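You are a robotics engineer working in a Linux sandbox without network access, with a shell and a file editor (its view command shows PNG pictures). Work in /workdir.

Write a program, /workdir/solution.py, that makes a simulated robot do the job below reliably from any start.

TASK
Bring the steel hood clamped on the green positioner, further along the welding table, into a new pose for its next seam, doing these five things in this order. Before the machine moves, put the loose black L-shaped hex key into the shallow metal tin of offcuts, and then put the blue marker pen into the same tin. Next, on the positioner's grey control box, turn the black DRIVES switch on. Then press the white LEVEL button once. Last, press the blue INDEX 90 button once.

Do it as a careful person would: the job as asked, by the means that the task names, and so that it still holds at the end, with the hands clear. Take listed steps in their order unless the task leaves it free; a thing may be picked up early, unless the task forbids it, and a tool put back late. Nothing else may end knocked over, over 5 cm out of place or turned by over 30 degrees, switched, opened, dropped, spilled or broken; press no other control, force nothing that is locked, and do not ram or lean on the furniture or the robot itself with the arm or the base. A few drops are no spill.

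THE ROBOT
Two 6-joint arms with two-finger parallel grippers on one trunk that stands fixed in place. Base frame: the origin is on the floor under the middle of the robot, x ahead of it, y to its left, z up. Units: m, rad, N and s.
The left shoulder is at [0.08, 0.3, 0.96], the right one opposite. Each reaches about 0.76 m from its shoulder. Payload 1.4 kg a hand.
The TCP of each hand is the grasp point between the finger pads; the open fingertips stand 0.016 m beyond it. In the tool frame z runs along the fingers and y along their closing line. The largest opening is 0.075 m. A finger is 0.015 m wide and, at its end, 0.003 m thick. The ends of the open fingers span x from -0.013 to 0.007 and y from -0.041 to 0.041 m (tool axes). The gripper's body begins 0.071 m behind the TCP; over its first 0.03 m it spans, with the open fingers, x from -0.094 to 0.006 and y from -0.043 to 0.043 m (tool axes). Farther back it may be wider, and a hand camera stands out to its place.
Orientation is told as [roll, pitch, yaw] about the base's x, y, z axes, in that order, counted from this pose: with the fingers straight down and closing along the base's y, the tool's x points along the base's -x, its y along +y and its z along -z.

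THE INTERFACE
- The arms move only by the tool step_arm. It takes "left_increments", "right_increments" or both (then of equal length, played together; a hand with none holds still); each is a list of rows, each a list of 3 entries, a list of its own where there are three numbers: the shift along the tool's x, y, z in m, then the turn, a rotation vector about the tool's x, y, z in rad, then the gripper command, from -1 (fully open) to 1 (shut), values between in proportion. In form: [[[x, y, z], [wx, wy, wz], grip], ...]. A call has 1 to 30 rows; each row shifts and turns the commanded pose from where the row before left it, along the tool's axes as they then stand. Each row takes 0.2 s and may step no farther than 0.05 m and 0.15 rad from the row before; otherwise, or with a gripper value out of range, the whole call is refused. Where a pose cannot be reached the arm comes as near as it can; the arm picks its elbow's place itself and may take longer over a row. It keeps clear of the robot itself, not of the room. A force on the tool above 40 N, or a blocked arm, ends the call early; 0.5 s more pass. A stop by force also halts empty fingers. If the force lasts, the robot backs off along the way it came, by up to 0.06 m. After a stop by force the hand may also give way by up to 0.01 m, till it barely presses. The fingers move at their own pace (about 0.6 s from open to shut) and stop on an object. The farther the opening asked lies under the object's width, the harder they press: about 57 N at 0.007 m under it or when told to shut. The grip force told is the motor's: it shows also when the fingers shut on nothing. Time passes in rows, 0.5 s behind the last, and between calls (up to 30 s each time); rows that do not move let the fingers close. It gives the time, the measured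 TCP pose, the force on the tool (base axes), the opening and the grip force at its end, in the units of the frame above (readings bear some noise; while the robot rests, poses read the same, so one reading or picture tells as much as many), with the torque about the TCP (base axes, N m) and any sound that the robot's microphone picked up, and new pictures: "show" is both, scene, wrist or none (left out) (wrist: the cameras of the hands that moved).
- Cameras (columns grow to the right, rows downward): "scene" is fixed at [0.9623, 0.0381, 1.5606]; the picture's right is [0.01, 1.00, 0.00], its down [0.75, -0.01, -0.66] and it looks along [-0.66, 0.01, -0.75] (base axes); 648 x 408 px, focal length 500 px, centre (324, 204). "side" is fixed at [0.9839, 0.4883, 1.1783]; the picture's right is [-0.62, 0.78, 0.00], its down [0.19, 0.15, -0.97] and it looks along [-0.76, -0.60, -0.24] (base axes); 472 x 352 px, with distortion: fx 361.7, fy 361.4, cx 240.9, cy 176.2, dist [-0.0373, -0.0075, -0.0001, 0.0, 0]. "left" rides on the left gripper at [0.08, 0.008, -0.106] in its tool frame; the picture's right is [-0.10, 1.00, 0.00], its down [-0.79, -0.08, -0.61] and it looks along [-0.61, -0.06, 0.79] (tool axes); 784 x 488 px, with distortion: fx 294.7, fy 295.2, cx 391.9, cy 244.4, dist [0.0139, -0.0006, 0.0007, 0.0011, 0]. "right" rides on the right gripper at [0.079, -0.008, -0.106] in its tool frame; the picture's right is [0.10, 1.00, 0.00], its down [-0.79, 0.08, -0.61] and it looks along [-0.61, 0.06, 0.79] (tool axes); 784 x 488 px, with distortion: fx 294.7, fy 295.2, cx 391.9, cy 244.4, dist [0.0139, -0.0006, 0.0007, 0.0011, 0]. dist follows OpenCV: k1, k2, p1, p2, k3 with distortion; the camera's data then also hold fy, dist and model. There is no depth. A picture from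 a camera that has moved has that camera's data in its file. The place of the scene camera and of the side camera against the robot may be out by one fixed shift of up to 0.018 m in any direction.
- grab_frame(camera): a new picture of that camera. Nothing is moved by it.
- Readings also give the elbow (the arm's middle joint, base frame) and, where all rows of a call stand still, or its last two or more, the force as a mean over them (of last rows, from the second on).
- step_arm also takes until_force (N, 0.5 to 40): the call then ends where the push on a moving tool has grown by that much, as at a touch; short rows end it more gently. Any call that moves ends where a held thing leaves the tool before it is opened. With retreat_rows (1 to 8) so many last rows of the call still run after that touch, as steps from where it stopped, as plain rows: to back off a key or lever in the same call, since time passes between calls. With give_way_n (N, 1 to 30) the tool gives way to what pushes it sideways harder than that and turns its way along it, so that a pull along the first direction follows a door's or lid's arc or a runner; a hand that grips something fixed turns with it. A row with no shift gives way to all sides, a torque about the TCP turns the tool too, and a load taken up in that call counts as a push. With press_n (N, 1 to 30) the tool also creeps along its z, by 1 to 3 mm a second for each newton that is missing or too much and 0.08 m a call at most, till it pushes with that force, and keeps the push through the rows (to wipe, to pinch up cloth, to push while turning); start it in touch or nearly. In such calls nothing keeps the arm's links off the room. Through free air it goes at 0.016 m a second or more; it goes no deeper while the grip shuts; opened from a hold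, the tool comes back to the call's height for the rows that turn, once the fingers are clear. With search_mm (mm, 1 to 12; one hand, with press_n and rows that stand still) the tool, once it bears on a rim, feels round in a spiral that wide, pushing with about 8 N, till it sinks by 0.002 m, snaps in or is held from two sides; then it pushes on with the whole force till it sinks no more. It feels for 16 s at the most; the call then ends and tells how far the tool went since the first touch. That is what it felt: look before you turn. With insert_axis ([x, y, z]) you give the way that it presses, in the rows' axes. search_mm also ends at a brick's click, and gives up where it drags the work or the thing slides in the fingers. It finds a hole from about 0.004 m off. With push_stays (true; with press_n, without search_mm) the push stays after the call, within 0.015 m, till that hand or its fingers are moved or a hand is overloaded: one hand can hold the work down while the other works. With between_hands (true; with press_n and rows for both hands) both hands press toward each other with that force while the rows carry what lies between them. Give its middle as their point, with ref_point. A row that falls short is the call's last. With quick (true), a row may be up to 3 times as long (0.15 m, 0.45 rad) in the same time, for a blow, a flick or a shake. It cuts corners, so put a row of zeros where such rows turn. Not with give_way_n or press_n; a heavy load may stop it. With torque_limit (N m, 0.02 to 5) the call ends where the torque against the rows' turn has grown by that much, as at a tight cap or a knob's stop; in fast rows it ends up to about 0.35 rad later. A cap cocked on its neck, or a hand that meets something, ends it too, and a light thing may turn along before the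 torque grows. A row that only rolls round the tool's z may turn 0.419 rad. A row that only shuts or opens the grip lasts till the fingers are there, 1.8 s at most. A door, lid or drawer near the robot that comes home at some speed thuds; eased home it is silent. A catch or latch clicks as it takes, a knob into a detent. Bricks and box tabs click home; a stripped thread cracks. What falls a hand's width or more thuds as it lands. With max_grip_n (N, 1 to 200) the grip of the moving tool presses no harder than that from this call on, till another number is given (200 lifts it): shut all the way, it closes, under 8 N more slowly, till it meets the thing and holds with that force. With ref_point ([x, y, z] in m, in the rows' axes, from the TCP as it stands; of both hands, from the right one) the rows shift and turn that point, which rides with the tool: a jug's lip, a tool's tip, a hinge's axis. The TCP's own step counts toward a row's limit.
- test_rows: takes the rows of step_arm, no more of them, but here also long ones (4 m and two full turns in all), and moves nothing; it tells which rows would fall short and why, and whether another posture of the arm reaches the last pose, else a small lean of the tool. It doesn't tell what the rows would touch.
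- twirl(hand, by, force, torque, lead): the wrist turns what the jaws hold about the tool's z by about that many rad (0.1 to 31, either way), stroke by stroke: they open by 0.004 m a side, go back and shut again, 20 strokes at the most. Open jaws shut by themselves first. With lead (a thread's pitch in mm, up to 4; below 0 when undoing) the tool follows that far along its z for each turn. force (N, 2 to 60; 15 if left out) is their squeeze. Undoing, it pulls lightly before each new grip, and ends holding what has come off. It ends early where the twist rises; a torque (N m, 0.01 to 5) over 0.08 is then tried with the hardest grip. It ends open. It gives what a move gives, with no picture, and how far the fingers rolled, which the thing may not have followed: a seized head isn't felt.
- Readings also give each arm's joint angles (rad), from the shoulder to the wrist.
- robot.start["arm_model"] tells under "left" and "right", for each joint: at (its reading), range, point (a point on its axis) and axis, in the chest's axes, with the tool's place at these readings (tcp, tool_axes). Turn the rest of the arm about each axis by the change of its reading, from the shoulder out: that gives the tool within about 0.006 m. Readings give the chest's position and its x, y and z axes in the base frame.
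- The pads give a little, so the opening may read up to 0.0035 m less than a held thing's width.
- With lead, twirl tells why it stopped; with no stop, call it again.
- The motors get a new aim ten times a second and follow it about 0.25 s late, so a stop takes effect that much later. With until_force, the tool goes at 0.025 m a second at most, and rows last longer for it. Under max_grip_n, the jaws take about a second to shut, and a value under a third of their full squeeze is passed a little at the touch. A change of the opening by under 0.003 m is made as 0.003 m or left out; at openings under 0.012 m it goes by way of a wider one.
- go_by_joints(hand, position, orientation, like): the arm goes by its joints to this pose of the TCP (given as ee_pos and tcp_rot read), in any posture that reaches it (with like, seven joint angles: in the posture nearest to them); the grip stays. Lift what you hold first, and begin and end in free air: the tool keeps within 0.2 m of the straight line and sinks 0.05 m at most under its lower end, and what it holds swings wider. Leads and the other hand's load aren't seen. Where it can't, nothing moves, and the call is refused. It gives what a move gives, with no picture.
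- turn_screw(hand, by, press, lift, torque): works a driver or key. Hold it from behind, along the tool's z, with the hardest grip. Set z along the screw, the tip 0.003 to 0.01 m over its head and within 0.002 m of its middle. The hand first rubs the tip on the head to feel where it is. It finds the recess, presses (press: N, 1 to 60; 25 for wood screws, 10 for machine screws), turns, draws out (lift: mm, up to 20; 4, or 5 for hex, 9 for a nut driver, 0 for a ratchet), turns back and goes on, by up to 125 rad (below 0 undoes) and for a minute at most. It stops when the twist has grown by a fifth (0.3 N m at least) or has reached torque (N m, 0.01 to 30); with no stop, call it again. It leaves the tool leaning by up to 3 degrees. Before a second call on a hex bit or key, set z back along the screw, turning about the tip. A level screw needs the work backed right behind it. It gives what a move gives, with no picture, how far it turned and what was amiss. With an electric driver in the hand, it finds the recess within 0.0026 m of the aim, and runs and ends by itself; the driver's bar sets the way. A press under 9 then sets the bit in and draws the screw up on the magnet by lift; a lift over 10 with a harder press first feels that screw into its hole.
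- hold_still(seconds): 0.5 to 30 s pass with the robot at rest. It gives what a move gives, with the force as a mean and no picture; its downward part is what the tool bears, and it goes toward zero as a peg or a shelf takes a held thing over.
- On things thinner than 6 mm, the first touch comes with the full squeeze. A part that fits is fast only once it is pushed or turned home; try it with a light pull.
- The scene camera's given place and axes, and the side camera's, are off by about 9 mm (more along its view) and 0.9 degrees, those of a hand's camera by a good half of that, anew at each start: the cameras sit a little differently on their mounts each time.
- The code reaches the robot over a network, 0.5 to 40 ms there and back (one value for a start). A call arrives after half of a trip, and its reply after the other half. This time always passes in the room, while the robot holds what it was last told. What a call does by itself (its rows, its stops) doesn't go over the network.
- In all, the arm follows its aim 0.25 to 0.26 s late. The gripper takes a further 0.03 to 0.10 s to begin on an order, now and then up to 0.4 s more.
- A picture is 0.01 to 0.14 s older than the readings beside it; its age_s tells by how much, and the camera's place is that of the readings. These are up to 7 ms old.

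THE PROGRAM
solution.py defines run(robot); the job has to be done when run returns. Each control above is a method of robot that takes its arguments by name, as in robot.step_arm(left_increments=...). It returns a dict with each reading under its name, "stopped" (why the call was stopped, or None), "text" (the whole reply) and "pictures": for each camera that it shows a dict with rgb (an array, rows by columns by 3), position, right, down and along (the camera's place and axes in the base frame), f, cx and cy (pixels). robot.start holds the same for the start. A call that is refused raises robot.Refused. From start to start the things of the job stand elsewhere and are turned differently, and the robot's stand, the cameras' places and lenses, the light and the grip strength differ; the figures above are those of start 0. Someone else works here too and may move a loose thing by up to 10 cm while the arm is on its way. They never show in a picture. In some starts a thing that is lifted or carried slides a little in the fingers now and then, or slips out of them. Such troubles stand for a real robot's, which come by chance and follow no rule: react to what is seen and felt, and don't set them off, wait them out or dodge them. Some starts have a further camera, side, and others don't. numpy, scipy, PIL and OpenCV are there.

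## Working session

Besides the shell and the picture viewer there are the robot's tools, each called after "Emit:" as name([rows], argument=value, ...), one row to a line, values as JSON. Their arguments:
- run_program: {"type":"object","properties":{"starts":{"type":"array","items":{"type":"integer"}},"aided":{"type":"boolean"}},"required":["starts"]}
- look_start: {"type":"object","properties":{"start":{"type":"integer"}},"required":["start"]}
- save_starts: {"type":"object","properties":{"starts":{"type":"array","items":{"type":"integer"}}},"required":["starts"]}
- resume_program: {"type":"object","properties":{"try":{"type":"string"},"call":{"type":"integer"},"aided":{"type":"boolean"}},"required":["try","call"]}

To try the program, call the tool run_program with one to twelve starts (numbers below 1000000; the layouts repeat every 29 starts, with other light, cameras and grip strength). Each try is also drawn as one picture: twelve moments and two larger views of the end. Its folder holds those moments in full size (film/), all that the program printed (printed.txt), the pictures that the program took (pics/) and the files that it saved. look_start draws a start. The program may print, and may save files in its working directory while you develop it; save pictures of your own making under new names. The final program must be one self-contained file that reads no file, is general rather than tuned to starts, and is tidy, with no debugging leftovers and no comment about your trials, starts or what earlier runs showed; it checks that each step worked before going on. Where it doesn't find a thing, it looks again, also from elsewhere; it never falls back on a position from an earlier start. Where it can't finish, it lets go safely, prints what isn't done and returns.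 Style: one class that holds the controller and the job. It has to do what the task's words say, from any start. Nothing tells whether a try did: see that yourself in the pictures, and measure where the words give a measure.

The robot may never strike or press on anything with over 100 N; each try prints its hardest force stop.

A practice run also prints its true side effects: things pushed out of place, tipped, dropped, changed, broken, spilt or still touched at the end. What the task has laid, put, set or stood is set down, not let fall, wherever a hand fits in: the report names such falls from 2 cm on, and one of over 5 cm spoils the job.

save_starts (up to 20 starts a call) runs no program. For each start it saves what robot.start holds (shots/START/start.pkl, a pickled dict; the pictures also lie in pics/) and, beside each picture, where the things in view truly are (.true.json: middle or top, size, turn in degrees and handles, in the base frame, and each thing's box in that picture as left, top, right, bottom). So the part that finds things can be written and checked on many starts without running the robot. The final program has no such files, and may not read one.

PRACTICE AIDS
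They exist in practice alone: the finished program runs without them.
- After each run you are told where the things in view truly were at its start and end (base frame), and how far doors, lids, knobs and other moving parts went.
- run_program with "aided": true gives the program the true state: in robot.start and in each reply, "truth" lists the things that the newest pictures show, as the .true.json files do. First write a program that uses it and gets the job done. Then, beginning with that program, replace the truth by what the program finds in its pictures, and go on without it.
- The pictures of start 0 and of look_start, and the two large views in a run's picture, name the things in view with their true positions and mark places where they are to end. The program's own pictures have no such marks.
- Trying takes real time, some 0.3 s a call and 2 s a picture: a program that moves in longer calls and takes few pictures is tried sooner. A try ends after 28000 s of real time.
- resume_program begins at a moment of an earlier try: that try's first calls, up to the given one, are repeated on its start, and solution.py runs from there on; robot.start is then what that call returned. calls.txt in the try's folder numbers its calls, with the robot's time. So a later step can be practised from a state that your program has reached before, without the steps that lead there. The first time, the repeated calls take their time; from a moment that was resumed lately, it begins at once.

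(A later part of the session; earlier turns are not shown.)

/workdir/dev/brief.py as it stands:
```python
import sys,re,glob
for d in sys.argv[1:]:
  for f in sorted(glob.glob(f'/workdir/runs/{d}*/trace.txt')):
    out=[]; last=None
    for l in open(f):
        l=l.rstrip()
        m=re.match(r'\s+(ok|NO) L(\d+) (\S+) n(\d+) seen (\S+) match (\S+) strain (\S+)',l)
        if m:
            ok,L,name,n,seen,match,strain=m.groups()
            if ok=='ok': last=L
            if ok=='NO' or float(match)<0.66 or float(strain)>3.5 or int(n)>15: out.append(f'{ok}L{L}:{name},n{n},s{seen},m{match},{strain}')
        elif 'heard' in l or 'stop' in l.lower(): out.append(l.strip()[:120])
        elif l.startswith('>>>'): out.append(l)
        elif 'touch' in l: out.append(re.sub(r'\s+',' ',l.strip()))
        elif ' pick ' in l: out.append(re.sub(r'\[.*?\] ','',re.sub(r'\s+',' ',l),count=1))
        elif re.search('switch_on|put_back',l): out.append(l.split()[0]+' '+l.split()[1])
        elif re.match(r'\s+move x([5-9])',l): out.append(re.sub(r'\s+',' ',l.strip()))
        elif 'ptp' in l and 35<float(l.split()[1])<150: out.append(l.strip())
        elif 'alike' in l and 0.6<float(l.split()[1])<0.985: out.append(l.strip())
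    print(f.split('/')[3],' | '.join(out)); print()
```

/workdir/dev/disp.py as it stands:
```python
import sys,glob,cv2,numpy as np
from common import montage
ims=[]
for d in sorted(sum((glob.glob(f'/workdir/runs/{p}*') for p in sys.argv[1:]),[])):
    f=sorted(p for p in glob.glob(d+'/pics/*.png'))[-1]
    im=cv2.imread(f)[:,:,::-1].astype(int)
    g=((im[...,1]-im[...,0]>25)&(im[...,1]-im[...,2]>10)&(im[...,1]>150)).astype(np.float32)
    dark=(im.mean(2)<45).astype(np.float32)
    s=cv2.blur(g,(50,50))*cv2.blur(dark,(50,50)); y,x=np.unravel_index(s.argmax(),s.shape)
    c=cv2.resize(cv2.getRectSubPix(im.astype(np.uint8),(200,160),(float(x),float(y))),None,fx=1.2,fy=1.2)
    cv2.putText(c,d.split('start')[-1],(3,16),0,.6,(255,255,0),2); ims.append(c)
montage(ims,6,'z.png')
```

Emit:
run_program(starts=[212,213,214,215,222,223,224,225,226,227,228])

```text
start 212: the program ran to its end; ended at 234 s after 151 calls; force stops 0; side effects: none; picture: runs/027_start212/film.png
truly, at the start (base frame, m): hex key middle [0.455, -0.179, 0.802], turned -134.0 degrees; offcut tin middle [0.372, 0.02, 0.822], turned 25.0 degrees; marker pen middle [0.282, 0.209, 0.809], turned -76.0 degrees; drives switch middle [0.626, -0.086, 0.875], turned to 0.0 degrees (shut 0.0, open 90.0); LEVEL button middle [0.546, -0.077, 0.871], slid to -0.0 (shut 0.0, open 0.004); INDEX 90 button middle [0.546, -0.17, 0.871], slid to -0.0 (shut 0.0, open 0.004); TURN button middle [0.546, -0.307, 0.871], slid to -0.0 (shut 0.0, open 0.004); TILT - button middle [0.546, -0.262, 0.871], slid to -0.0 (shut 0.0, open 0.004); pliers middle [0.552, 0.283, 0.808], turned 12.0 degrees; TILT + button middle [0.546, -0.216, 0.871], slid to -0.0 (shut 0.0, open 0.004); WELD POS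 button middle [0.546, -0.123, 0.871], slid to -0.0 (shut 0.0, open 0.004); red emergency stop button middle [0.637, -0.292, 0.893], slid to 0.0 (shut 0.0, open 0.008); steel offcut middle [0.385, 0.052, 0.807], turned 49.0 degrees; steel offcut middle [0.338, 0.025, 0.807], turned 15.0 degrees; steel offcut middle [0.406, 0.015, 0.807], turned 5.0 degrees; steel offcut middle [0.359, -0.012, 0.807], turned 18.0 degrees
truly, at the end (base frame, m): hex key middle [0.374, 0.018, 0.812], turned -137.0 degrees; offcut tin middle [0.372, 0.02, 0.822], turned 25.0 degrees; marker pen middle [0.376, 0.019, 0.822], turned -7.0 degrees; drives switch middle [0.626, -0.086, 0.875], turned to 90.0 degrees (shut 0.0, open 90.0); LEVEL button middle [0.546, -0.077, 0.871], slid to -0.0 (shut 0.0, open 0.004); INDEX 90 button middle [0.546, -0.17, 0.871], slid to -0.0 (shut 0.0, open 0.004); TURN button middle [0.546, -0.307, 0.871], slid to -0.0 (shut 0.0, open 0.004); TILT - button middle [0.546, -0.262, 0.871], slid to -0.0 (shut 0.0, open 0.004); TILT + button middle [0.546, -0.216, 0.871], slid to -0.0 (shut 0.0, open 0.004); pliers middle [0.552, 0.283, 0.808], turned 12.0 degrees; red emergency stop button middle [0.637, -0.292, 0.893], slid to 0.0 (shut 0.0, open 0.008); WELD POS button middle [0.546, -0.123, 0.871], slid to -0.0 (shut 0.0, open 0.004)
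truly, parts that move: drives switch turns from 0 (shut) to 90 (open) degrees: 0 at the start, 0 to 90 on the way, 90 at the end; LEVEL button slides from 0 (shut) to 4 (open) mm: -0 at the start, -0 to 4 on the way, -0 at the end; INDEX 90 button slides from 0 (shut) to 4 (open) mm: -0 at the start, -0 to 4 on the way, -0 at the end; TURN button slides from 0 (shut) to 4 (open) mm: -0 at the start, -0 to -0 on the way, -0 at the end; TILT - button slides from 0 (shut) to 4 (open) mm: -0 at the start, -0 to -0 on the way, -0 at the end; TILT + button slides from 0 (shut) to 4 (open) mm: -0 at the start, -0 to -0 on the way, -0 at the end; WELD POS button slides from 0 (shut) to 4 (open) mm: -0 at the start, -0 to -0 on the way, -0 at the end; red emergency stop button slides from 0 (shut) to 8 (open) mm: 0 at the start, 0 to 0 on the way, 0 at the end
All five steps are done.

start 213: the program ran to its end; ended at 229 s after 148 calls; force stops 0; side effects: none; picture: runs/027_start213/film.png
truly, at the start (base frame, m): hex key middle [0.288, -0.205, 0.802], turned -55.0 degrees; offcut tin middle [0.393, -0.007, 0.822], turned -162.0 degrees; marker pen middle [0.321, 0.225, 0.809], turned 65.0 degrees; drives switch middle [0.626, -0.036, 0.875], turned to 0.0 degrees (shut 0.0, open 90.0); LEVEL button middle [0.546, -0.027, 0.871], slid to -0.0 (shut 0.0, open 0.004); INDEX 90 button middle [0.546, -0.12, 0.871], slid to -0.0 (shut 0.0, open 0.004); TURN button middle [0.546, -0.257, 0.871], slid to -0.0 (shut 0.0, open 0.004); pliers middle [0.552, 0.333, 0.808], turned 12.0 degrees; TILT - button middle [0.546, -0.213, 0.871], slid to -0.0 (shut 0.0, open 0.004); TILT + button middle [0.546, -0.166, 0.871], slid to -0.0 (shut 0.0,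 open 0.004); red emergency stop button middle [0.637, -0.242, 0.893], slid to 0.0 (shut 0.0, open 0.008); WELD POS button middle [0.546, -0.073, 0.871], slid to -0.0 (shut 0.0, open 0.004); steel offcut middle [0.376, -0.037, 0.807], turned -139.0 degrees; steel offcut middle [0.41, 0.023, 0.807], turned -170.0 degrees; steel offcut middle [0.426, -0.016, 0.807], turned -172.0 degrees; steel offcut middle [0.36, 0.002, 0.807], turned 178.0 degrees
truly, at the end (base frame, m): hex key middle [0.392, -0.006, 0.812], turned -12.0 degrees; offcut tin middle [0.393, -0.007, 0.822], turned -163.0 degrees; marker pen middle [0.396, -0.005, 0.823], turned 48.0 degrees; drives switch middle [0.626, -0.036, 0.875], turned to 90.0 degrees (shut 0.0, open 90.0); LEVEL button middle [0.546, -0.027, 0.871], slid to -0.0 (shut 0.0, open 0.004); INDEX 90 button middle [0.546, -0.12, 0.871], slid to -0.0 (shut 0.0, open 0.004); TURN button middle [0.546, -0.257, 0.871], slid to -0.0 (shut 0.0, open 0.004); pliers middle [0.552, 0.333, 0.808], turned 12.0 degrees; TILT - button middle [0.546, -0.213, 0.871], slid to -0.0 (shut 0.0, open 0.004); TILT + button middle [0.546, -0.166, 0.871], slid to -0.0 (shut 0.0, open 0.004); copper gas nozzle middle [0.568, 0.657, 0.817], turned -135.0 degrees; red emergency stop button middle [0.637, -0.242, 0.893], slid to 0.0 (shut 0.0, open 0.008)
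truly, parts that move: drives switch turns from 0 (shut) to 90 (open) degrees: 0 at the start, 0 to 90 on the way, 90 at the end; LEVEL button slides from 0 (shut) to 4 (open) mm: -0 at the start, -0 to 4 on the way, -0 at the end; INDEX 90 button slides from 0 (shut) to 4 (open) mm: -0 at the start, -0 to 4 on the way, -0 at the end; TURN button slides from 0 (shut) to 4 (open) mm: -0 at the start, -0 to -0 on the way, -0 at the end; TILT - button slides from 0 (shut) to 4 (open) mm: -0 at the start, -0 to -0 on the way, -0 at the end; TILT + button slides from 0 (shut) to 4 (open) mm: -0 at the start, -0 to -0 on the way, -0 at the end; red emergency stop button slides from 0 (shut) to 8 (open) mm: 0 at the start, 0 to 0 on the way, 0 at the end; WELD POS button slides from 0 (shut) to 4 (open) mm: -0 at the start, -0 to -0 on the way, -0 at the end
Setback: the key is not where it was.
All five steps are done.

start 214: the program ran to its end; ended at 236 s after 157 calls; force stops 0; side effects: none; picture: runs/027_start214/film.png
truly, at the start (base frame, m): hex key middle [0.317, -0.229, 0.802], turned 108.0 degrees; offcut tin middle [0.389, 0.017, 0.822], turned -131.0 degrees; marker pen middle [0.405, 0.242, 0.809], turned 4.0 degrees; drives switch middle [0.676, -0.086, 0.875], turned to 0.0 degrees (shut 0.0, open 90.0); LEVEL button middle [0.596, -0.077, 0.871], slid to -0.0 (shut 0.0, open 0.004); INDEX 90 button middle [0.596, -0.17, 0.871], slid to -0.0 (shut 0.0, open 0.004); TURN button middle [0.596, -0.307, 0.871], slid to -0.0 (shut 0.0, open 0.004); TILT - button middle [0.596, -0.262, 0.871], slid to -0.0 (shut 0.0, open 0.004); pliers middle [0.602, 0.283, 0.808], turned 12.0 degrees; TILT + button middle [0.596, -0.216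, 0.871], slid to -0.0 (shut 0.0, open 0.004); steel offcut middle [0.388, 0.052, 0.807], turned -138.0 degrees; WELD POS button middle [0.596, -0.123, 0.871], slid to -0.0 (shut 0.0, open 0.004); steel offcut middle [0.422, 0.027, 0.807], turned -141.0 degrees; red emergency stop button middle [0.687, -0.292, 0.893], slid to 0.0 (shut 0.0, open 0.008); steel offcut middle [0.39, -0.018, 0.807], turned -107.0 degrees; steel offcut middle [0.356, 0.007, 0.807], turned -151.0 degrees
truly, at the end (base frame, m): hex key middle [0.387, 0.019, 0.812], turned 47.0 degrees; offcut tin middle [0.389, 0.017, 0.822], turned -131.0 degrees; marker pen middle [0.393, 0.015, 0.823], turned 18.0 degrees; drives switch middle [0.676, -0.086, 0.875], turned to 90.0 degrees (shut 0.0, open 90.0); LEVEL button middle [0.596, -0.077, 0.871], slid to -0.0 (shut 0.0, open 0.004); INDEX 90 button middle [0.596, -0.17, 0.871], slid to -0.0 (shut 0.0, open 0.004); TURN button middle [0.596, -0.307, 0.871], slid to -0.0 (shut 0.0, open 0.004); pliers middle [0.602, 0.283, 0.808], turned 12.0 degrees; TILT - button middle [0.596, -0.262, 0.871], slid to -0.0 (shut 0.0, open 0.004); copper gas nozzle middle [0.618, 0.607, 0.817], turned -135.0 degrees; TILT + button middle [0.596, -0.216, 0.871], slid to -0.0 (shut 0.0, open 0.004); steel offcut middle [0.388, 0.052, 0.807], turned -138.0 degrees
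truly, parts that move: drives switch turns from 0 (shut) to 90 (open) degrees: 0 at the start, 0 to 90 on the way, 90 at the end; LEVEL button slides from 0 (shut) to 4 (open) mm: -0 at the start, -0 to 4 on the way, -0 at the end; INDEX 90 button slides from 0 (shut) to 4 (open) mm: -0 at the start, -0 to 4 on the way, -0 at the end; TURN button slides from 0 (shut) to 4 (open) mm: -0 at the start, -0 to -0 on the way, -0 at the end; TILT - button slides from 0 (shut) to 4 (open) mm: -0 at the start, -0 to -0 on the way, -0 at the end; TILT + button slides from 0 (shut) to 4 (open) mm: -0 at the start, -0 to -0 on the way, -0 at the end; WELD POS button slides from 0 (shut) to 4 (open) mm: -0 at the start, -0 to -0 on the way, -0 at the end; red emergency stop button slides from 0 (shut) to 8 (open) mm: 0 at the start, 0 to 0 on the way, 0 at the end
Setback: the key lies otherwise than planned for.
All five steps are done.

start 215: the program ran to its end; ended at 277 s after 158 calls; force stops 0; side effects: none; picture: runs/027_start215/film.png
truly, at the start (base frame, m): hex key middle [0.293, -0.028, 0.802], turned -131.0 degrees; offcut tin middle [0.316, 0.139, 0.822], turned -22.0 degrees; marker pen middle [0.434, 0.244, 0.809], turned -83.0 degrees; drives switch middle [0.676, 0.014, 0.875], turned to 0.0 degrees (shut 0.0, open 90.0); LEVEL button middle [0.596, 0.023, 0.871], slid to -0.0 (shut 0.0, open 0.004); INDEX 90 button middle [0.596, -0.07, 0.871], slid to -0.0 (shut 0.0, open 0.004); steel offcut middle [0.348, 0.151, 0.807], turned 2.0 degrees; steel offcut middle [0.296, 0.167, 0.807], turned -31.0 degrees; steel offcut middle [0.336, 0.111, 0.807], turned -42.0 degrees; steel offcut middle [0.284, 0.127, 0.807], turned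 -29.0 degrees; pliers middle [0.602, 0.383, 0.808], turned 12.0 degrees; TURN button middle [0.596, -0.207, 0.871], slid to -0.0 (shut 0.0, open 0.004); TILT - button middle [0.596, -0.163, 0.871], slid to -0.0 (shut 0.0, open 0.004); TILT + button middle [0.596, -0.116, 0.871], slid to -0.0 (shut 0.0, open 0.004); red emergency stop button middle [0.687, -0.192, 0.893], slid to 0.0 (shut 0.0, open 0.008); WELD POS button middle [0.596, -0.023, 0.871], slid to -0.0 (shut 0.0, open 0.004)
truly, at the end (base frame, m): hex key middle [0.318, 0.138, 0.812], turned -52.0 degrees; offcut tin middle [0.316, 0.139, 0.822], turned -22.0 degrees; marker pen middle [0.318, 0.135, 0.822], turned -53.0 degrees; drives switch middle [0.676, 0.014, 0.875], turned to 90.0 degrees (shut 0.0, open 90.0); LEVEL button middle [0.596, 0.023, 0.871], slid to -0.0 (shut 0.0, open 0.004); INDEX 90 button middle [0.596, -0.07, 0.871], slid to -0.0 (shut 0.0, open 0.004); steel offcut middle [0.296, 0.167, 0.807], turned -31.0 degrees; steel offcut middle [0.348, 0.151, 0.807], turned 2.0 degrees; steel offcut middle [0.284, 0.127, 0.807], turned -29.0 degrees; pliers middle [0.602, 0.383, 0.808], turned 12.0 degrees; TURN button middle [0.596, -0.207, 0.871], slid to -0.0 (shut 0.0, open 0.004)
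truly, parts that move: drives switch turns from 0 (shut) to 90 (open) degrees: 0 at the start, 0 to 90.2 on the way, 90 at the end; LEVEL button slides from 0 (shut) to 4 (open) mm: -0 at the start, -0 to 4 on the way, -0 at the end; INDEX 90 button slides from 0 (shut) to 4 (open) mm: -0 at the start, -0 to 4 on the way, -0 at the end; TURN button slides from 0 (shut) to 4 (open) mm: -0 at the start, -0 to -0 on the way, -0 at the end; TILT - button slides from 0 (shut) to 4 (open) mm: -0 at the start, -0 to -0 on the way, -0 at the end; TILT + button slides from 0 (shut) to 4 (open) mm: -0 at the start, -0 to -0 on the way, -0 at the end; red emergency stop button slides from 0 (shut) to 8 (open) mm: 0 at the start, 0 to 0 on the way, 0 at the end; WELD POS button slides from 0 (shut) to 4 (open) mm: -0 at the start, -0 to -0 on the way, -0 at the end
All five steps are done.

start 222: the program ran to its end; ended at 259 s after 150 calls; force stops 0; side effects: none; picture: runs/027_start222/film.png
truly, at the start (base frame, m): hex key middle [0.361, -0.094, 0.802], turned 50.0 degrees; offcut tin middle [0.292, 0.145, 0.822], turned -29.0 degrees; marker pen middle [0.284, 0.302, 0.809], turned 177.0 degrees; drives switch middle [0.676, 0.064, 0.875], turned to 0.0 degrees (shut 0.0, open 90.0); LEVEL button middle [0.596, 0.073, 0.871], slid to -0.0 (shut 0.0, open 0.004); INDEX 90 button middle [0.596, -0.02, 0.871], slid to -0.0 (shut 0.0, open 0.004); steel offcut middle [0.326, 0.153, 0.807], turned -5.0 degrees; steel offcut middle [0.275, 0.175, 0.807], turned -38.0 degrees; steel offcut middle [0.309, 0.115, 0.807], turned -48.0 degrees; steel offcut middle [0.258, 0.137, 0.807], turned -36.0 degrees; TURN button middle [0.596, -0.157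, 0.871], slid to -0.0 (shut 0.0, open 0.004); pliers middle [0.602, 0.433, 0.808], turned 12.0 degrees; TILT - button middle [0.596, -0.113, 0.871], slid to -0.0 (shut 0.0, open 0.004); TILT + button middle [0.596, -0.066, 0.871], slid to -0.0 (shut 0.0, open 0.004); red emergency stop button middle [0.687, -0.142, 0.893], slid to 0.0 (shut 0.0, open 0.008); WELD POS button middle [0.596, 0.027, 0.871], slid to -0.0 (shut 0.0, open 0.004)
truly, at the end (base frame, m): hex key middle [0.291, 0.144, 0.81], turned 152.0 degrees; offcut tin middle [0.292, 0.145, 0.822], turned -29.0 degrees; marker pen middle [0.292, 0.142, 0.823], turned -179.0 degrees; drives switch middle [0.676, 0.064, 0.875], turned to 89.9 degrees (shut 0.0, open 90.0); LEVEL button middle [0.596, 0.073, 0.871], slid to -0.0 (shut 0.0, open 0.004); INDEX 90 button middle [0.596, -0.02, 0.871], slid to -0.0 (shut 0.0, open 0.004); steel offcut middle [0.275, 0.175, 0.807], turned -38.0 degrees; steel offcut middle [0.326, 0.153, 0.807], turned -5.0 degrees; steel offcut middle [0.258, 0.137, 0.807], turned -36.0 degrees; pliers middle [0.602, 0.433, 0.808], turned 12.0 degrees; steel offcut middle [0.309, 0.115, 0.807], turned -48.0 degrees; TURN button middle [0.596, -0.157, 0.871], slid to -0.0 (shut 0.0, open 0.004)
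truly, parts that move: drives switch turns from 0 (shut) to 90 (open) degrees: 0 at the start, 0 to 89.9 on the way, 89.9 at the end; LEVEL button slides from 0 (shut) to 4 (open) mm: -0 at the start, -0 to 4 on the way, -0 at the end; INDEX 90 button slides from 0 (shut) to 4 (open) mm: -0 at the start, -0 to 4 on the way, -0 at the end; TURN button slides from 0 (shut) to 4 (open) mm: -0 at the start, -0 to -0 on the way, -0 at the end; TILT - button slides from 0 (shut) to 4 (open) mm: -0 at the start, -0 to -0 on the way, -0 at the end; TILT + button slides from 0 (shut) to 4 (open) mm: -0 at the start, -0 to -0 on the way, -0 at the end; red emergency stop button slides from 0 (shut) to 8 (open) mm: 0 at the start, 0 to 0 on the way, 0 at the end; WELD POS button slides from 0 (shut) to 4 (open) mm: -0 at the start, -0 to -0 on the way, -0 at the end
All five steps are done.

start 223: the program ran to its end; ended at 232 s after 157 calls; force stops 0; side effects: none; picture: runs/027_start223/film.png
truly, at the start (base frame, m): hex key middle [0.554, -0.169, 0.802], turned -154.0 degrees; offcut tin middle [0.452, -0.002, 0.822], turned 177.0 degrees; marker pen middle [0.458, 0.211, 0.809], turned -37.0 degrees; drives switch middle [0.726, -0.086, 0.875], turned to 0.0 degrees (shut 0.0, open 90.0); LEVEL button middle [0.646, -0.077, 0.871], slid to -0.0 (shut 0.0, open 0.004); INDEX 90 button middle [0.646, -0.17, 0.871], slid to -0.0 (shut 0.0, open 0.004); TURN button middle [0.646, -0.307, 0.871], slid to -0.0 (shut 0.0, open 0.004); TILT - button middle [0.646, -0.262, 0.871], slid to -0.0 (shut 0.0, open 0.004); pliers middle [0.652, 0.283, 0.808], turned 12.0 degrees; TILT + button middle [0.646, -0.216, 0.871], slid to -0.0 (shut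 0.0, open 0.004); steel offcut middle [0.425, -0.024, 0.807], turned -159.0 degrees; steel offcut middle [0.424, 0.018, 0.807], turned 158.0 degrees; steel offcut middle [0.48, -0.022, 0.807], turned 168.0 degrees; steel offcut middle [0.479, 0.02, 0.807], turned 170.0 degrees; WELD POS button middle [0.646, -0.123, 0.871], slid to -0.0 (shut 0.0, open 0.004); red emergency stop button middle [0.737, -0.292, 0.893], slid to 0.0 (shut 0.0, open 0.008)
truly, at the end (base frame, m): hex key middle [0.454, -0.002, 0.812], turned -153.0 degrees; offcut tin middle [0.452, -0.002, 0.822], turned 177.0 degrees; marker pen middle [0.456, -0.008, 0.822], turned -34.0 degrees; drives switch middle [0.726, -0.086, 0.875], turned to 90.0 degrees (shut 0.0, open 90.0); LEVEL button middle [0.646, -0.077, 0.871], slid to -0.0 (shut 0.0, open 0.004); INDEX 90 button middle [0.646, -0.17, 0.871], slid to -0.0 (shut 0.0, open 0.004); TURN button middle [0.646, -0.307, 0.871], slid to -0.0 (shut 0.0, open 0.004); TILT - button middle [0.646, -0.262, 0.871], slid to -0.0 (shut 0.0, open 0.004); pliers middle [0.652, 0.283, 0.808], turned 12.0 degrees
truly, parts that move: drives switch turns from 0 (shut) to 90 (open) degrees: 0 at the start, 0 to 90 on the way, 90 at the end; LEVEL button slides from 0 (shut) to 4 (open) mm: -0 at the start, -0 to 4 on the way, -0 at the end; INDEX 90 button slides from 0 (shut) to 4 (open) mm: -0 at the start, -0 to 4 on the way, -0 at the end; TURN button slides from 0 (shut) to 4 (open) mm: -0 at the start, -0 to -0 on the way, -0 at the end; TILT - button slides from 0 (shut) to 4 (open) mm: -0 at the start, -0 to -0 on the way, -0 at the end; TILT + button slides from 0 (shut) to 4 (open) mm: -0 at the start, -0 to -0 on the way, -0 at the end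; WELD POS button slides from 0 (shut) to 4 (open) mm: -0 at the start, -0 to -0 on the way, -0 at the end; red emergency stop button slides from 0 (shut) to 8 (open) mm: 0 at the start, 0 to 0 on the way, 0 at the end
All five steps are done.

start 224: the program ran to its end; ended at 274 s after 203 calls; force stops 0; side effects: none; picture: runs/027_start224/film.png
truly, at the start (base frame, m): hex key middle [0.418, -0.244, 0.802], turned 36.0 degrees; offcut tin middle [0.372, 0.049, 0.822], turned 73.0 degrees; marker pen middle [0.342, 0.241, 0.809], turned 58.0 degrees; drives switch middle [0.676, -0.036, 0.875], turned to 0.0 degrees (shut 0.0, open 90.0); LEVEL button middle [0.596, -0.027, 0.871], slid to -0.0 (shut 0.0, open 0.004); INDEX 90 button middle [0.596, -0.12, 0.871], slid to -0.0 (shut 0.0, open 0.004); TURN button middle [0.596, -0.257, 0.871], slid to -0.0 (shut 0.0, open 0.004); pliers middle [0.602, 0.333, 0.808], turned 12.0 degrees; TILT - button middle [0.596, -0.213, 0.871], slid to -0.0 (shut 0.0, open 0.004); steel offcut middle [0.357, 0.08, 0.807], turned 96.0 degrees; TILT + button middle [0.596, -0.166, 0.871], slid to -0.0 (shut 0.0, open 0.004); steel offcut middle [0.398, 0.071, 0.807], turned 53.0 degrees; steel offcut middle [0.346, 0.027, 0.807], turned 63.0 degrees; red emergency stop button middle [0.687, -0.242, 0.893], slid to 0.0 (shut 0.0, open 0.008); steel offcut middle [0.387, 0.018, 0.807], turned 66.0 degrees; WELD POS button middle [0.596, -0.073, 0.871], slid to -0.0 (shut 0.0, open 0.004)
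truly, at the end (base frame, m): hex key middle [0.373, 0.057, 0.812], turned 44.0 degrees; offcut tin middle [0.372, 0.049, 0.822], turned 73.0 degrees; marker pen middle [0.377, 0.049, 0.822], turned 41.0 degrees; drives switch middle [0.676, -0.036, 0.875], turned to 90.0 degrees (shut 0.0, open 90.0); LEVEL button middle [0.596, -0.027, 0.871], slid to -0.0 (shut 0.0, open 0.004); INDEX 90 button middle [0.596, -0.12, 0.871], slid to -0.0 (shut 0.0, open 0.004); TURN button middle [0.596, -0.257, 0.871], slid to -0.0 (shut 0.0, open 0.004); pliers middle [0.602, 0.333, 0.808], turned 12.0 degrees; TILT - button middle [0.596, -0.213, 0.871], slid to -0.0 (shut 0.0, open 0.004); steel offcut middle [0.357, 0.08, 0.807], turned 96.0 degrees; steel offcut middle [0.398, 0.071, 0.807], turned 53.0 degrees; TILT + button middle [0.596, -0.166, 0.871], slid to -0.0 (shut 0.0, open 0.004); copper gas nozzle middle [0.618, 0.657, 0.817], turned -135.0 degrees
truly, parts that move: drives switch turns from 0 (shut) to 90 (open) degrees: 0 at the start, 0 to 90 on the way, 90 at the end; LEVEL button slides from 0 (shut) to 4 (open) mm: -0 at the start, -0 to 4 on the way, -0 at the end; INDEX 90 button slides from 0 (shut) to 4 (open) mm: -0 at the start, -0 to 4 on the way, -0 at the end; TURN button slides from 0 (shut) to 4 (open) mm: -0 at the start, -0 to -0 on the way, -0 at the end; TILT - button slides from 0 (shut) to 4 (open) mm: -0 at the start, -0 to -0 on the way, -0 at the end; TILT + button slides from 0 (shut) to 4 (open) mm: -0 at the start, -0 to -0 on the way, -0 at the end; red emergency stop button slides from 0 (shut) to 8 (open) mm: 0 at the start, 0 to 0 on the way, 0 at the end; WELD POS button slides from 0 (shut) to 4 (open) mm: -0 at the start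, -0 to -0 on the way, -0 at the end
Setback: the key is not where it was.
All five steps are done.

start 225: the program ran to its end; ended at 224 s after 155 calls; force stops 0; side effects: none; picture: runs/027_start225/film.png
truly, at the start (base frame, m): hex key middle [0.341, -0.139, 0.802], turned 91.0 degrees; offcut tin middle [0.486, -0.058, 0.822], turned -128.0 degrees; marker pen middle [0.439, 0.081, 0.809], turned 22.0 degrees; drives switch middle [0.726, -0.086, 0.875], turned to 0.0 degrees (shut 0.0, open 90.0); LEVEL button middle [0.646, -0.077, 0.871], slid to -0.0 (shut 0.0, open 0.004); INDEX 90 button middle [0.646, -0.17, 0.871], slid to -0.0 (shut 0.0, open 0.004); steel offcut middle [0.489, -0.093, 0.807], turned -104.0 degrees; TURN button middle [0.646, -0.307, 0.871], slid to -0.0 (shut 0.0, open 0.004); TILT - button middle [0.646, -0.262, 0.871], slid to -0.0 (shut 0.0, open 0.004); steel offcut middle [0.453, -0.07, 0.807], turned -148.0 degrees; pliers middle [0.652, 0.283, 0.808], turned 12.0 degrees; TILT + button middle [0.646, -0.216, 0.871], slid to -0.0 (shut 0.0, open 0.004); steel offcut middle [0.519, -0.046, 0.807], turned -138.0 degrees; steel offcut middle [0.483, -0.023, 0.807], turned -135.0 degrees; WELD POS button middle [0.646, -0.123, 0.871], slid to -0.0 (shut 0.0, open 0.004); red emergency stop button middle [0.737, -0.292, 0.893], slid to 0.0 (shut 0.0, open 0.008)
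truly, at the end (base frame, m): hex key middle [0.487, -0.057, 0.812], turned 36.0 degrees; offcut tin middle [0.486, -0.058, 0.822], turned -128.0 degrees; marker pen middle [0.491, -0.055, 0.823], turned 20.0 degrees; drives switch middle [0.726, -0.086, 0.875], turned to 90.0 degrees (shut 0.0, open 90.0); LEVEL button middle [0.646, -0.077, 0.871], slid to -0.0 (shut 0.0, open 0.004); INDEX 90 button middle [0.646, -0.17, 0.871], slid to -0.0 (shut 0.0, open 0.004); TURN button middle [0.646, -0.307, 0.871], slid to -0.0 (shut 0.0, open 0.004); TILT - button middle [0.646, -0.262, 0.871], slid to -0.0 (shut 0.0, open 0.004); steel offcut middle [0.489, -0.093, 0.807], turned -104.0 degrees; TILT + button middle [0.646, -0.216, 0.871], slid to -0.0 (shut 0.0, open 0.004); steel offcut middle [0.453, -0.07, 0.807], turned -148.0 degrees; pliers middle [0.652, 0.283, 0.808], turned 12.0 degrees
truly, parts that move: drives switch turns from 0 (shut) to 90 (open) degrees: 0 at the start, 0 to 90 on the way, 90 at the end; LEVEL button slides from 0 (shut) to 4 (open) mm: -0 at the start, -0 to 4 on the way, -0 at the end; INDEX 90 button slides from 0 (shut) to 4 (open) mm: -0 at the start, -0 to 4 on the way, -0 at the end; TURN button slides from 0 (shut) to 4 (open) mm: -0 at the start, -0 to -0 on the way, -0 at the end; TILT - button slides from 0 (shut) to 4 (open) mm: -0 at the start, -0 to -0 on the way, -0 at the end; TILT + button slides from 0 (shut) to 4 (open) mm: -0 at the start, -0 to -0 on the way, -0 at the end; WELD POS button slides from 0 (shut) to 4 (open) mm: -0 at the start, -0 to -0 on the way, -0 at the end; red emergency stop button slides from 0 (shut) to 8 (open) mm: 0 at the start, 0 to 0 on the way, 0 at the end
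All five steps are done.

start 226: the program ran to its end; ended at 265 s after 161 calls; force stops 0; side effects: none; picture: runs/027_start226/film.png
truly, at the start (base frame, m): hex key middle [0.315, -0.19, 0.802], turned 14.0 degrees; offcut tin middle [0.491, 0.017, 0.824], turned -179.0 degrees; marker pen middle [0.467, 0.139, 0.809], turned 146.0 degrees; drives switch middle [0.626, -0.086, 0.875], turned to 0.0 degrees (shut 0.0, open 90.0); LEVEL button middle [0.546, -0.077, 0.871], slid to -0.0 (shut 0.0, open 0.004); INDEX 90 button middle [0.546, -0.17, 0.871], slid to -0.0 (shut 0.0, open 0.004); TURN button middle [0.546, -0.307, 0.871], slid to -0.0 (shut 0.0, open 0.004); TILT - button middle [0.546, -0.262, 0.871], slid to -0.0 (shut 0.0, open 0.004); pliers middle [0.552, 0.283, 0.808], turned 12.0 degrees; TILT + button middle [0.546, -0.216, 0.871], slid to -0.0 (shut 0.0, open 0.004); WELD POS button middle [0.546, -0.123, 0.871], slid to -0.0 (shut 0.0, open 0.004); red emergency stop button middle [0.637, -0.292, 0.893], slid to 0.0 (shut 0.0, open 0.008); steel offcut middle [0.461, 0.034, 0.808], turned 162.0 degrees; steel offcut middle [0.516, 0.04, 0.808], turned 174.0 degrees; wire brush middle [0.65, 0.4, 0.82], turned 3.0 degrees; steel offcut middle [0.466, -0.008, 0.809], turned -155.0 degrees
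truly, at the end (base frame, m): hex key middle [0.486, 0.019, 0.814], turned -13.0 degrees; offcut tin middle [0.491, 0.016, 0.824], turned -179.0 degrees; marker pen middle [0.49, 0.019, 0.823], turned 149.0 degrees; drives switch middle [0.626, -0.086, 0.875], turned to 90.0 degrees (shut 0.0, open 90.0); LEVEL button middle [0.546, -0.077, 0.871], slid to -0.0 (shut 0.0, open 0.004); INDEX 90 button middle [0.546, -0.17, 0.871], slid to -0.0 (shut 0.0, open 0.004); TURN button middle [0.546, -0.307, 0.871], slid to -0.0 (shut 0.0, open 0.004); TILT - button middle [0.546, -0.262, 0.871], slid to -0.0 (shut 0.0, open 0.004); pliers middle [0.552, 0.283, 0.808], turned 12.0 degrees; TILT + button middle [0.546, -0.216, 0.871], slid to -0.0 (shut 0.0, open 0.004); red emergency stop button middle [0.637, -0.292, 0.893], slid to 0.0 (shut 0.0, open 0.008); WELD POS button middle [0.546, -0.123, 0.871], slid to -0.0 (shut 0.0, open 0.004); wire brush middle [0.65, 0.4, 0.82], turned 3.0 degrees
truly, parts that move: drives switch turns from 0 (shut) to 90 (open) degrees: 0 at the start, 0 to 90 on the way, 90 at the end; LEVEL button slides from 0 (shut) to 4 (open) mm: -0 at the start, -0 to 4 on the way, -0 at the end; INDEX 90 button slides from 0 (shut) to 4 (open) mm: -0 at the start, -0 to 4 on the way, -0 at the end; TURN button slides from 0 (shut) to 4 (open) mm: -0 at the start, -0 to -0 on the way, -0 at the end; TILT - button slides from 0 (shut) to 4 (open) mm: -0 at the start, -0 to -0 on the way, -0 at the end; TILT + button slides from 0 (shut) to 4 (open) mm: -0 at the start, -0 to -0 on the way, -0 at the end; WELD POS button slides from 0 (shut) to 4 (open) mm: -0 at the start, -0 to -0 on the way, -0 at the end; red emergency stop button slides from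 0 (shut) to 8 (open) mm: 0 at the start, 0 to 0 on the way, 0 at the end
All five steps are done.

start 227: the program ran to its end; ended at 228 s after 143 calls; force stops 0; side effects: none; picture: runs/027_start227/film.png
truly, at the start (base frame, m): hex key middle [0.309, -0.275, 0.802], turned 49.0 degrees; offcut tin middle [0.444, -0.046, 0.822], turned 78.0 degrees; marker pen middle [0.372, 0.219, 0.809], turned -118.0 degrees; drives switch middle [0.676, -0.086, 0.875], turned to 0.0 degrees (shut 0.0, open 90.0); LEVEL button middle [0.596, -0.077, 0.871], slid to -0.0 (shut 0.0, open 0.004); INDEX 90 button middle [0.596, -0.17, 0.871], slid to -0.0 (shut 0.0, open 0.004); TURN button middle [0.596, -0.307, 0.871], slid to -0.0 (shut 0.0, open 0.004); TILT - button middle [0.596, -0.262, 0.871], slid to -0.0 (shut 0.0, open 0.004); pliers middle [0.602, 0.283, 0.808], turned 12.0 degrees; TILT + button middle [0.596, -0.216, 0.871], slid to -0.0 (shut 0.0, open 0.004); steel offcut middle [0.42, -0.071, 0.807], turned 68.0 degrees; steel offcut middle [0.461, -0.076, 0.807], turned 71.0 degrees; WELD POS button middle [0.596, -0.123, 0.871], slid to -0.0 (shut 0.0, open 0.004); red emergency stop button middle [0.687, -0.292, 0.893], slid to 0.0 (shut 0.0, open 0.008); steel offcut middle [0.427, -0.016, 0.807], turned 102.0 degrees; steel offcut middle [0.468, -0.021, 0.807], turned 58.0 degrees
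truly, at the end (base frame, m): hex key middle [0.441, -0.056, 0.812], turned 92.0 degrees; offcut tin middle [0.444, -0.046, 0.822], turned 78.0 degrees; marker pen middle [0.44, -0.044, 0.822], turned -132.0 degrees; drives switch middle [0.676, -0.086, 0.875], turned to 90.0 degrees (shut 0.0, open 90.0); LEVEL button middle [0.596, -0.077, 0.871], slid to -0.0 (shut 0.0, open 0.004); INDEX 90 button middle [0.596, -0.17, 0.871], slid to -0.0 (shut 0.0, open 0.004); TURN button middle [0.596, -0.307, 0.871], slid to -0.0 (shut 0.0, open 0.004); TILT - button middle [0.596, -0.262, 0.871], slid to -0.0 (shut 0.0, open 0.004); pliers middle [0.602, 0.283, 0.808], turned 12.0 degrees; TILT + button middle [0.596, -0.216, 0.871], slid to -0.0 (shut 0.0, open 0.004); steel offcut middle [0.42, -0.071, 0.807], turned 68.0 degrees; steel offcut middle [0.461, -0.076, 0.807], turned 71.0 degrees
truly, parts that move: drives switch turns from 0 (shut) to 90 (open) degrees: 0 at the start, 0 to 90 on the way, 90 at the end; LEVEL button slides from 0 (shut) to 4 (open) mm: -0 at the start, -0 to 4 on the way, -0 at the end; INDEX 90 button slides from 0 (shut) to 4 (open) mm: -0 at the start, -0 to 4 on the way, -0 at the end; TURN button slides from 0 (shut) to 4 (open) mm: -0 at the start, -0 to -0 on the way, -0 at the end; TILT - button slides from 0 (shut) to 4 (open) mm: -0 at the start, -0 to -0 on the way, -0 at the end; TILT + button slides from 0 (shut) to 4 (open) mm: -0 at the start, -0 to -0 on the way, -0 at the end; WELD POS button slides from 0 (shut) to 4 (open) mm: -0 at the start, -0 to -0 on the way, -0 at the end; red emergency stop button slides from 0 (shut) to 8 (open) mm: 0 at the start, 0 to 0 on the way, 0 at the end
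All five steps are done.

start 228: the program ran to its end; ended at 277 s after 170 calls; force stops 0; side effects: none; picture: runs/027_start228/film.png
truly, at the start (base frame, m): hex key middle [0.365, -0.136, 0.802], turned -40.0 degrees; offcut tin middle [0.425, 0.08, 0.822], turned -54.0 degrees; marker pen middle [0.586, 0.18, 0.809], turned -72.0 degrees; drives switch middle [0.726, 0.014, 0.875], turned to 0.0 degrees (shut 0.0, open 90.0); LEVEL button middle [0.646, 0.023, 0.871], slid to -0.0 (shut 0.0, open 0.004); INDEX 90 button middle [0.646, -0.07, 0.871], slid to -0.0 (shut 0.0, open 0.004); steel offcut middle [0.423, 0.115, 0.807], turned -63.0 degrees; steel offcut middle [0.391, 0.087, 0.807], turned -61.0 degrees; steel offcut middle [0.459, 0.073, 0.807], turned -30.0 degrees; TURN button middle [0.646, -0.207, 0.871], slid to -0.0 (shut 0.0, open 0.004); steel offcut middle [0.427, 0.045, 0.807], turned -73.0 degrees; pliers middle [0.652, 0.383, 0.808], turned 12.0 degrees; TILT - button middle [0.646, -0.163, 0.871], slid to -0.0 (shut 0.0, open 0.004); TILT + button middle [0.646, -0.116, 0.871], slid to -0.0 (shut 0.0, open 0.004); red emergency stop button middle [0.737, -0.192, 0.893], slid to 0.0 (shut 0.0, open 0.008); WELD POS button middle [0.646, -0.023, 0.871], slid to -0.0 (shut 0.0, open 0.004)
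truly, at the end (base frame, m): hex key middle [0.426, 0.081, 0.812], turned -39.0 degrees; offcut tin middle [0.425, 0.08, 0.822], turned -54.0 degrees; marker pen middle [0.423, 0.075, 0.823], turned -85.0 degrees; drives switch middle [0.726, 0.014, 0.875], turned to 90.0 degrees (shut 0.0, open 90.0); LEVEL button middle [0.646, 0.023, 0.871], slid to -0.0 (shut 0.0, open 0.004); INDEX 90 button middle [0.646, -0.07, 0.871], slid to -0.0 (shut 0.0, open 0.004); steel offcut middle [0.423, 0.115, 0.807], turned -63.0 degrees; steel offcut middle [0.391, 0.087, 0.807], turned -61.0 degrees; pliers middle [0.652, 0.383, 0.808], turned 12.0 degrees; steel offcut middle [0.459, 0.073, 0.807], turned -30.0 degrees; TURN button middle [0.646, -0.207, 0.871], slid to -0.0 (shut 0.0, open 0.004)
truly, parts that move: drives switch turns from 0 (shut) to 90 (open) degrees: 0 at the start, 0 to 90 on the way, 90 at the end; LEVEL button slides from 0 (shut) to 4 (open) mm: -0 at the start, -0 to 4 on the way, -0 at the end; INDEX 90 button slides from 0 (shut) to 4 (open) mm: -0 at the start, -0 to 4 on the way, -0 at the end; TURN button slides from 0 (shut) to 4 (open) mm: -0 at the start, -0 to -0 on the way, -0 at the end; TILT - button slides from 0 (shut) to 4 (open) mm: -0 at the start, -0 to -0 on the way, -0 at the end; TILT + button slides from 0 (shut) to 4 (open) mm: -0 at the start, -0 to -0 on the way, -0 at the end; red emergency stop button slides from 0 (shut) to 8 (open) mm: 0 at the start, 0 to 0 on the way, 0 at the end; WELD POS button slides from 0 (shut) to 4 (open) mm: -0 at the start, -0 to -0 on the way, -0 at the end
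All five steps are done.
```

```bash
cd /workdir/dev; python brief.py 027 | sed 's/| touch[^|]*//g; s/\[.heard: //g; s/.\]//g' | grep . | cut -c1-900; python disp.py 027
```

```text
027_start212 okL6:tin,n50,s0.70,m0.79,0.7 | okL9:key,n5,s1.00,m0.63,0.4 | 63.3 pick right key [180. 20. 0 | okL12:key(held),n35,s0.61,m0.65,0.6 | 110.1 pick left marker [ 0. 10. 0 | okL21:marker(held),n35,s0.62,m0.74,0.1 | okL22:marker(held),n35,s0.62,m0.75,0.0 | 152.9 switch_on | t 180.9 click | 183.2 switch_on | t 204.4 click | t 222.1 click | >>> All five steps are done.
027_start213 57.7 pick right key [0. 5. 0 | NOL11:key,n15,s0.80,m0.00,0.0 | NOL11:key,n5,s0.95,m0.43,0.5 | >>> Setback: the key is not where it was. | NOL12:key,n15,s1.00,m0.00,0.0 | NOL12:key,n1,s1.00,m0.00,0.0 | 69.7 pick right key [0. 5. 0 | 111.7 pick left marker [ 0. 10. 0 | okL24:marker(held),n35,s0.65,m0.62,0.2 | okL25:marker(held),n35,s0.63,m0.68,0.2 | 152.7 switch_on | t 177.8 click | 180.1 switch_on | t 200.0 click | t 216.8 click | >>> All five steps are done.
027_start214 56.3 pick right key [ 0. 10. 0 | NOL12:key,n15,s0.84,m0.00,0.0 | NOL12:key,n1,s0.92,m0.00,0.0 | >>> Setback: the key lies otherwise than planned for. | 72.6 pick right key [0. 5. 0 | 117.3 pick left marker [ 0. 10. 0 | okL25:marker(held),n35,s0.63,m0.78,0.1 | okL26:marker(held),n35,s0.64,m0.80,0.1 | 157.3 switch_on | t 181.5 click | 183.8 switch_on | move x5 [-0.2 -0.3 -1. elbow 0.72 | t 207.1 click | t 224.1 click | >>> All five steps are done.
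027_start215 78.9 pick left key [0. 5. 0 | 125.1 pick left marker [ 0. 10. 0 | okL22:marker(held),n35,s0.62,m0.68,0.2 | okL23:marker(held),n35,s0.62,m0.79,0.2 | 155.1 switch_on | move x7 [-0.7 0.4 -0. elbow 0.60 | t 195.0 click | 197.3 switch_on | t 233.2 click | t 264.1 click | >>> All five steps are done.
027_start222 63.0 pick right key [0. 5. 0 | 118.5 pick left marker [180. 10. 0 | 144.0 switch_on | okL24:panel,n11,s0.56,m0.98,4.3 | t 176.8 click | 179.0 switch_on | t 215.0 click | t 246.4 click | >>> All five steps are done.
027_start223 okL9:key,n5,s1.00,m0.65,0.2 | 60.5 pick right key [180. 25. 0 | okL10:key,n15,s0.72,m0.60,1.0 | okL11:key,n15,s1.00,m0.58,0.3 | NOL12:key(held),n35,s0.61,m0.49,0.3 | okL13:key(held),n35,s0.61,m0.79,0.3 | 107.7 pick left marker [ 0. 15. 0 | okL20:marker(held),n35,s0.65,m0.72,0.4 | okL21:marker(held),n35,s0.65,m0.74,0.1 | okL23:marker,n15,s1.00,m0.61,0.6 | 148.2 switch_on | t 174.8 click | 177.1 switch_on | t 198.3 click | move x5 [ 0.8 -0.4 -0. elbow 0.69 | t 218.9 click | >>> All five steps are done.
027_start224 63.1 pick right key [0. 5. 0 | NOL12:key,n15,s0.82,m0.00,0.0 | NOL12:key,n5,s1.00,m0.36,1.6 | >>> Setback: the key is not where it was. | NOL13:key,n15,s1.00,m0.00,0.0 | NOL13:key,n1,s1.00,m0.00,0.0 | 76.7 pick right key [ 0. 25. 0 | okL16:key(held),n35,s0.19,m0.75,0.3 | 122.7 pick left marker [ 0. 10. 0 | 159.1 switch_on | move x5 [ 0.8 -1. 0. elbow 0.63 | 201.5 switch_on | t 219.5 click | 221.8 switch_on | t 242.7 click | t 261.3 click | >>> All five steps are done.
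027_start225 61.3 pick right key [ 0. 10. 0 | 110.6 pick right marker [ 0. 20. 10 | 141.1 switch_on | t 168.7 click | 171.1 switch_on | t 193.2 click | t 212.1 click | >>> All five steps are done.
027_start226 okL6:tin,n50,s1.00,m0.77,0.6 | NOL9:key,n5,s1.00,m0.58,0.8 | NOL10:key,n5,s1.00,m0.16,0.4 | NOL12:key,n5,s1.00,m0.45,0.8 | 88.6 pick right key [ 0. 25. 0 | move x5 [0.5 0.9 0. elbow 0.76 | 140.9 pick left marker [180. 20. 0 | okL24:marker(held),n35,s0.77,m0.73,0.4 | okL25:marker(held),n35,s0.77,m0.72,0.2 | okL25:tin,n1,s0.73,m0.91,3.8 | okL26:marker(held),n35,s0.77,m0.74,0.1 | 186.6 switch_on | t 213.1 click | 215.3 switch_on | t 237.5 click | t 253.6 click | >>> All five steps are done.
027_start227 57.2 pick right key [ 0. -5. 0 | 104.1 pick left marker [ 0. -5. 0 | okL21:marker(held),n35,s0.65,m0.74,0.1 | okL22:marker(held),n35,s0.65,m0.74,0.0 | 151.6 switch_on | t 175.6 click | 177.8 switch_on | t 198.9 click | t 215.6 click | >>> All five steps are done.
027_start228 59.8 pick right key [ 0. -5. 0 | 115.5 pick left marker [ 0. 5. 20 | move x8 [ 1. -0.2 -0. elbow 0.87 | okL20:marker(held),n35,s0.68,m0.66,0.5 | okL21:marker(held),n35,s0.64,m0.73,0.2 | okL22:marker(held),n35,s0.63,m0.74,0.0 | 157.2 switch_on | t 191.9 click | 194.3 switch_on | t 225.3 click | move x6 [1. 0.4 1. elbow 0.69 | t 263.5 click | >>> All five steps are done.
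```

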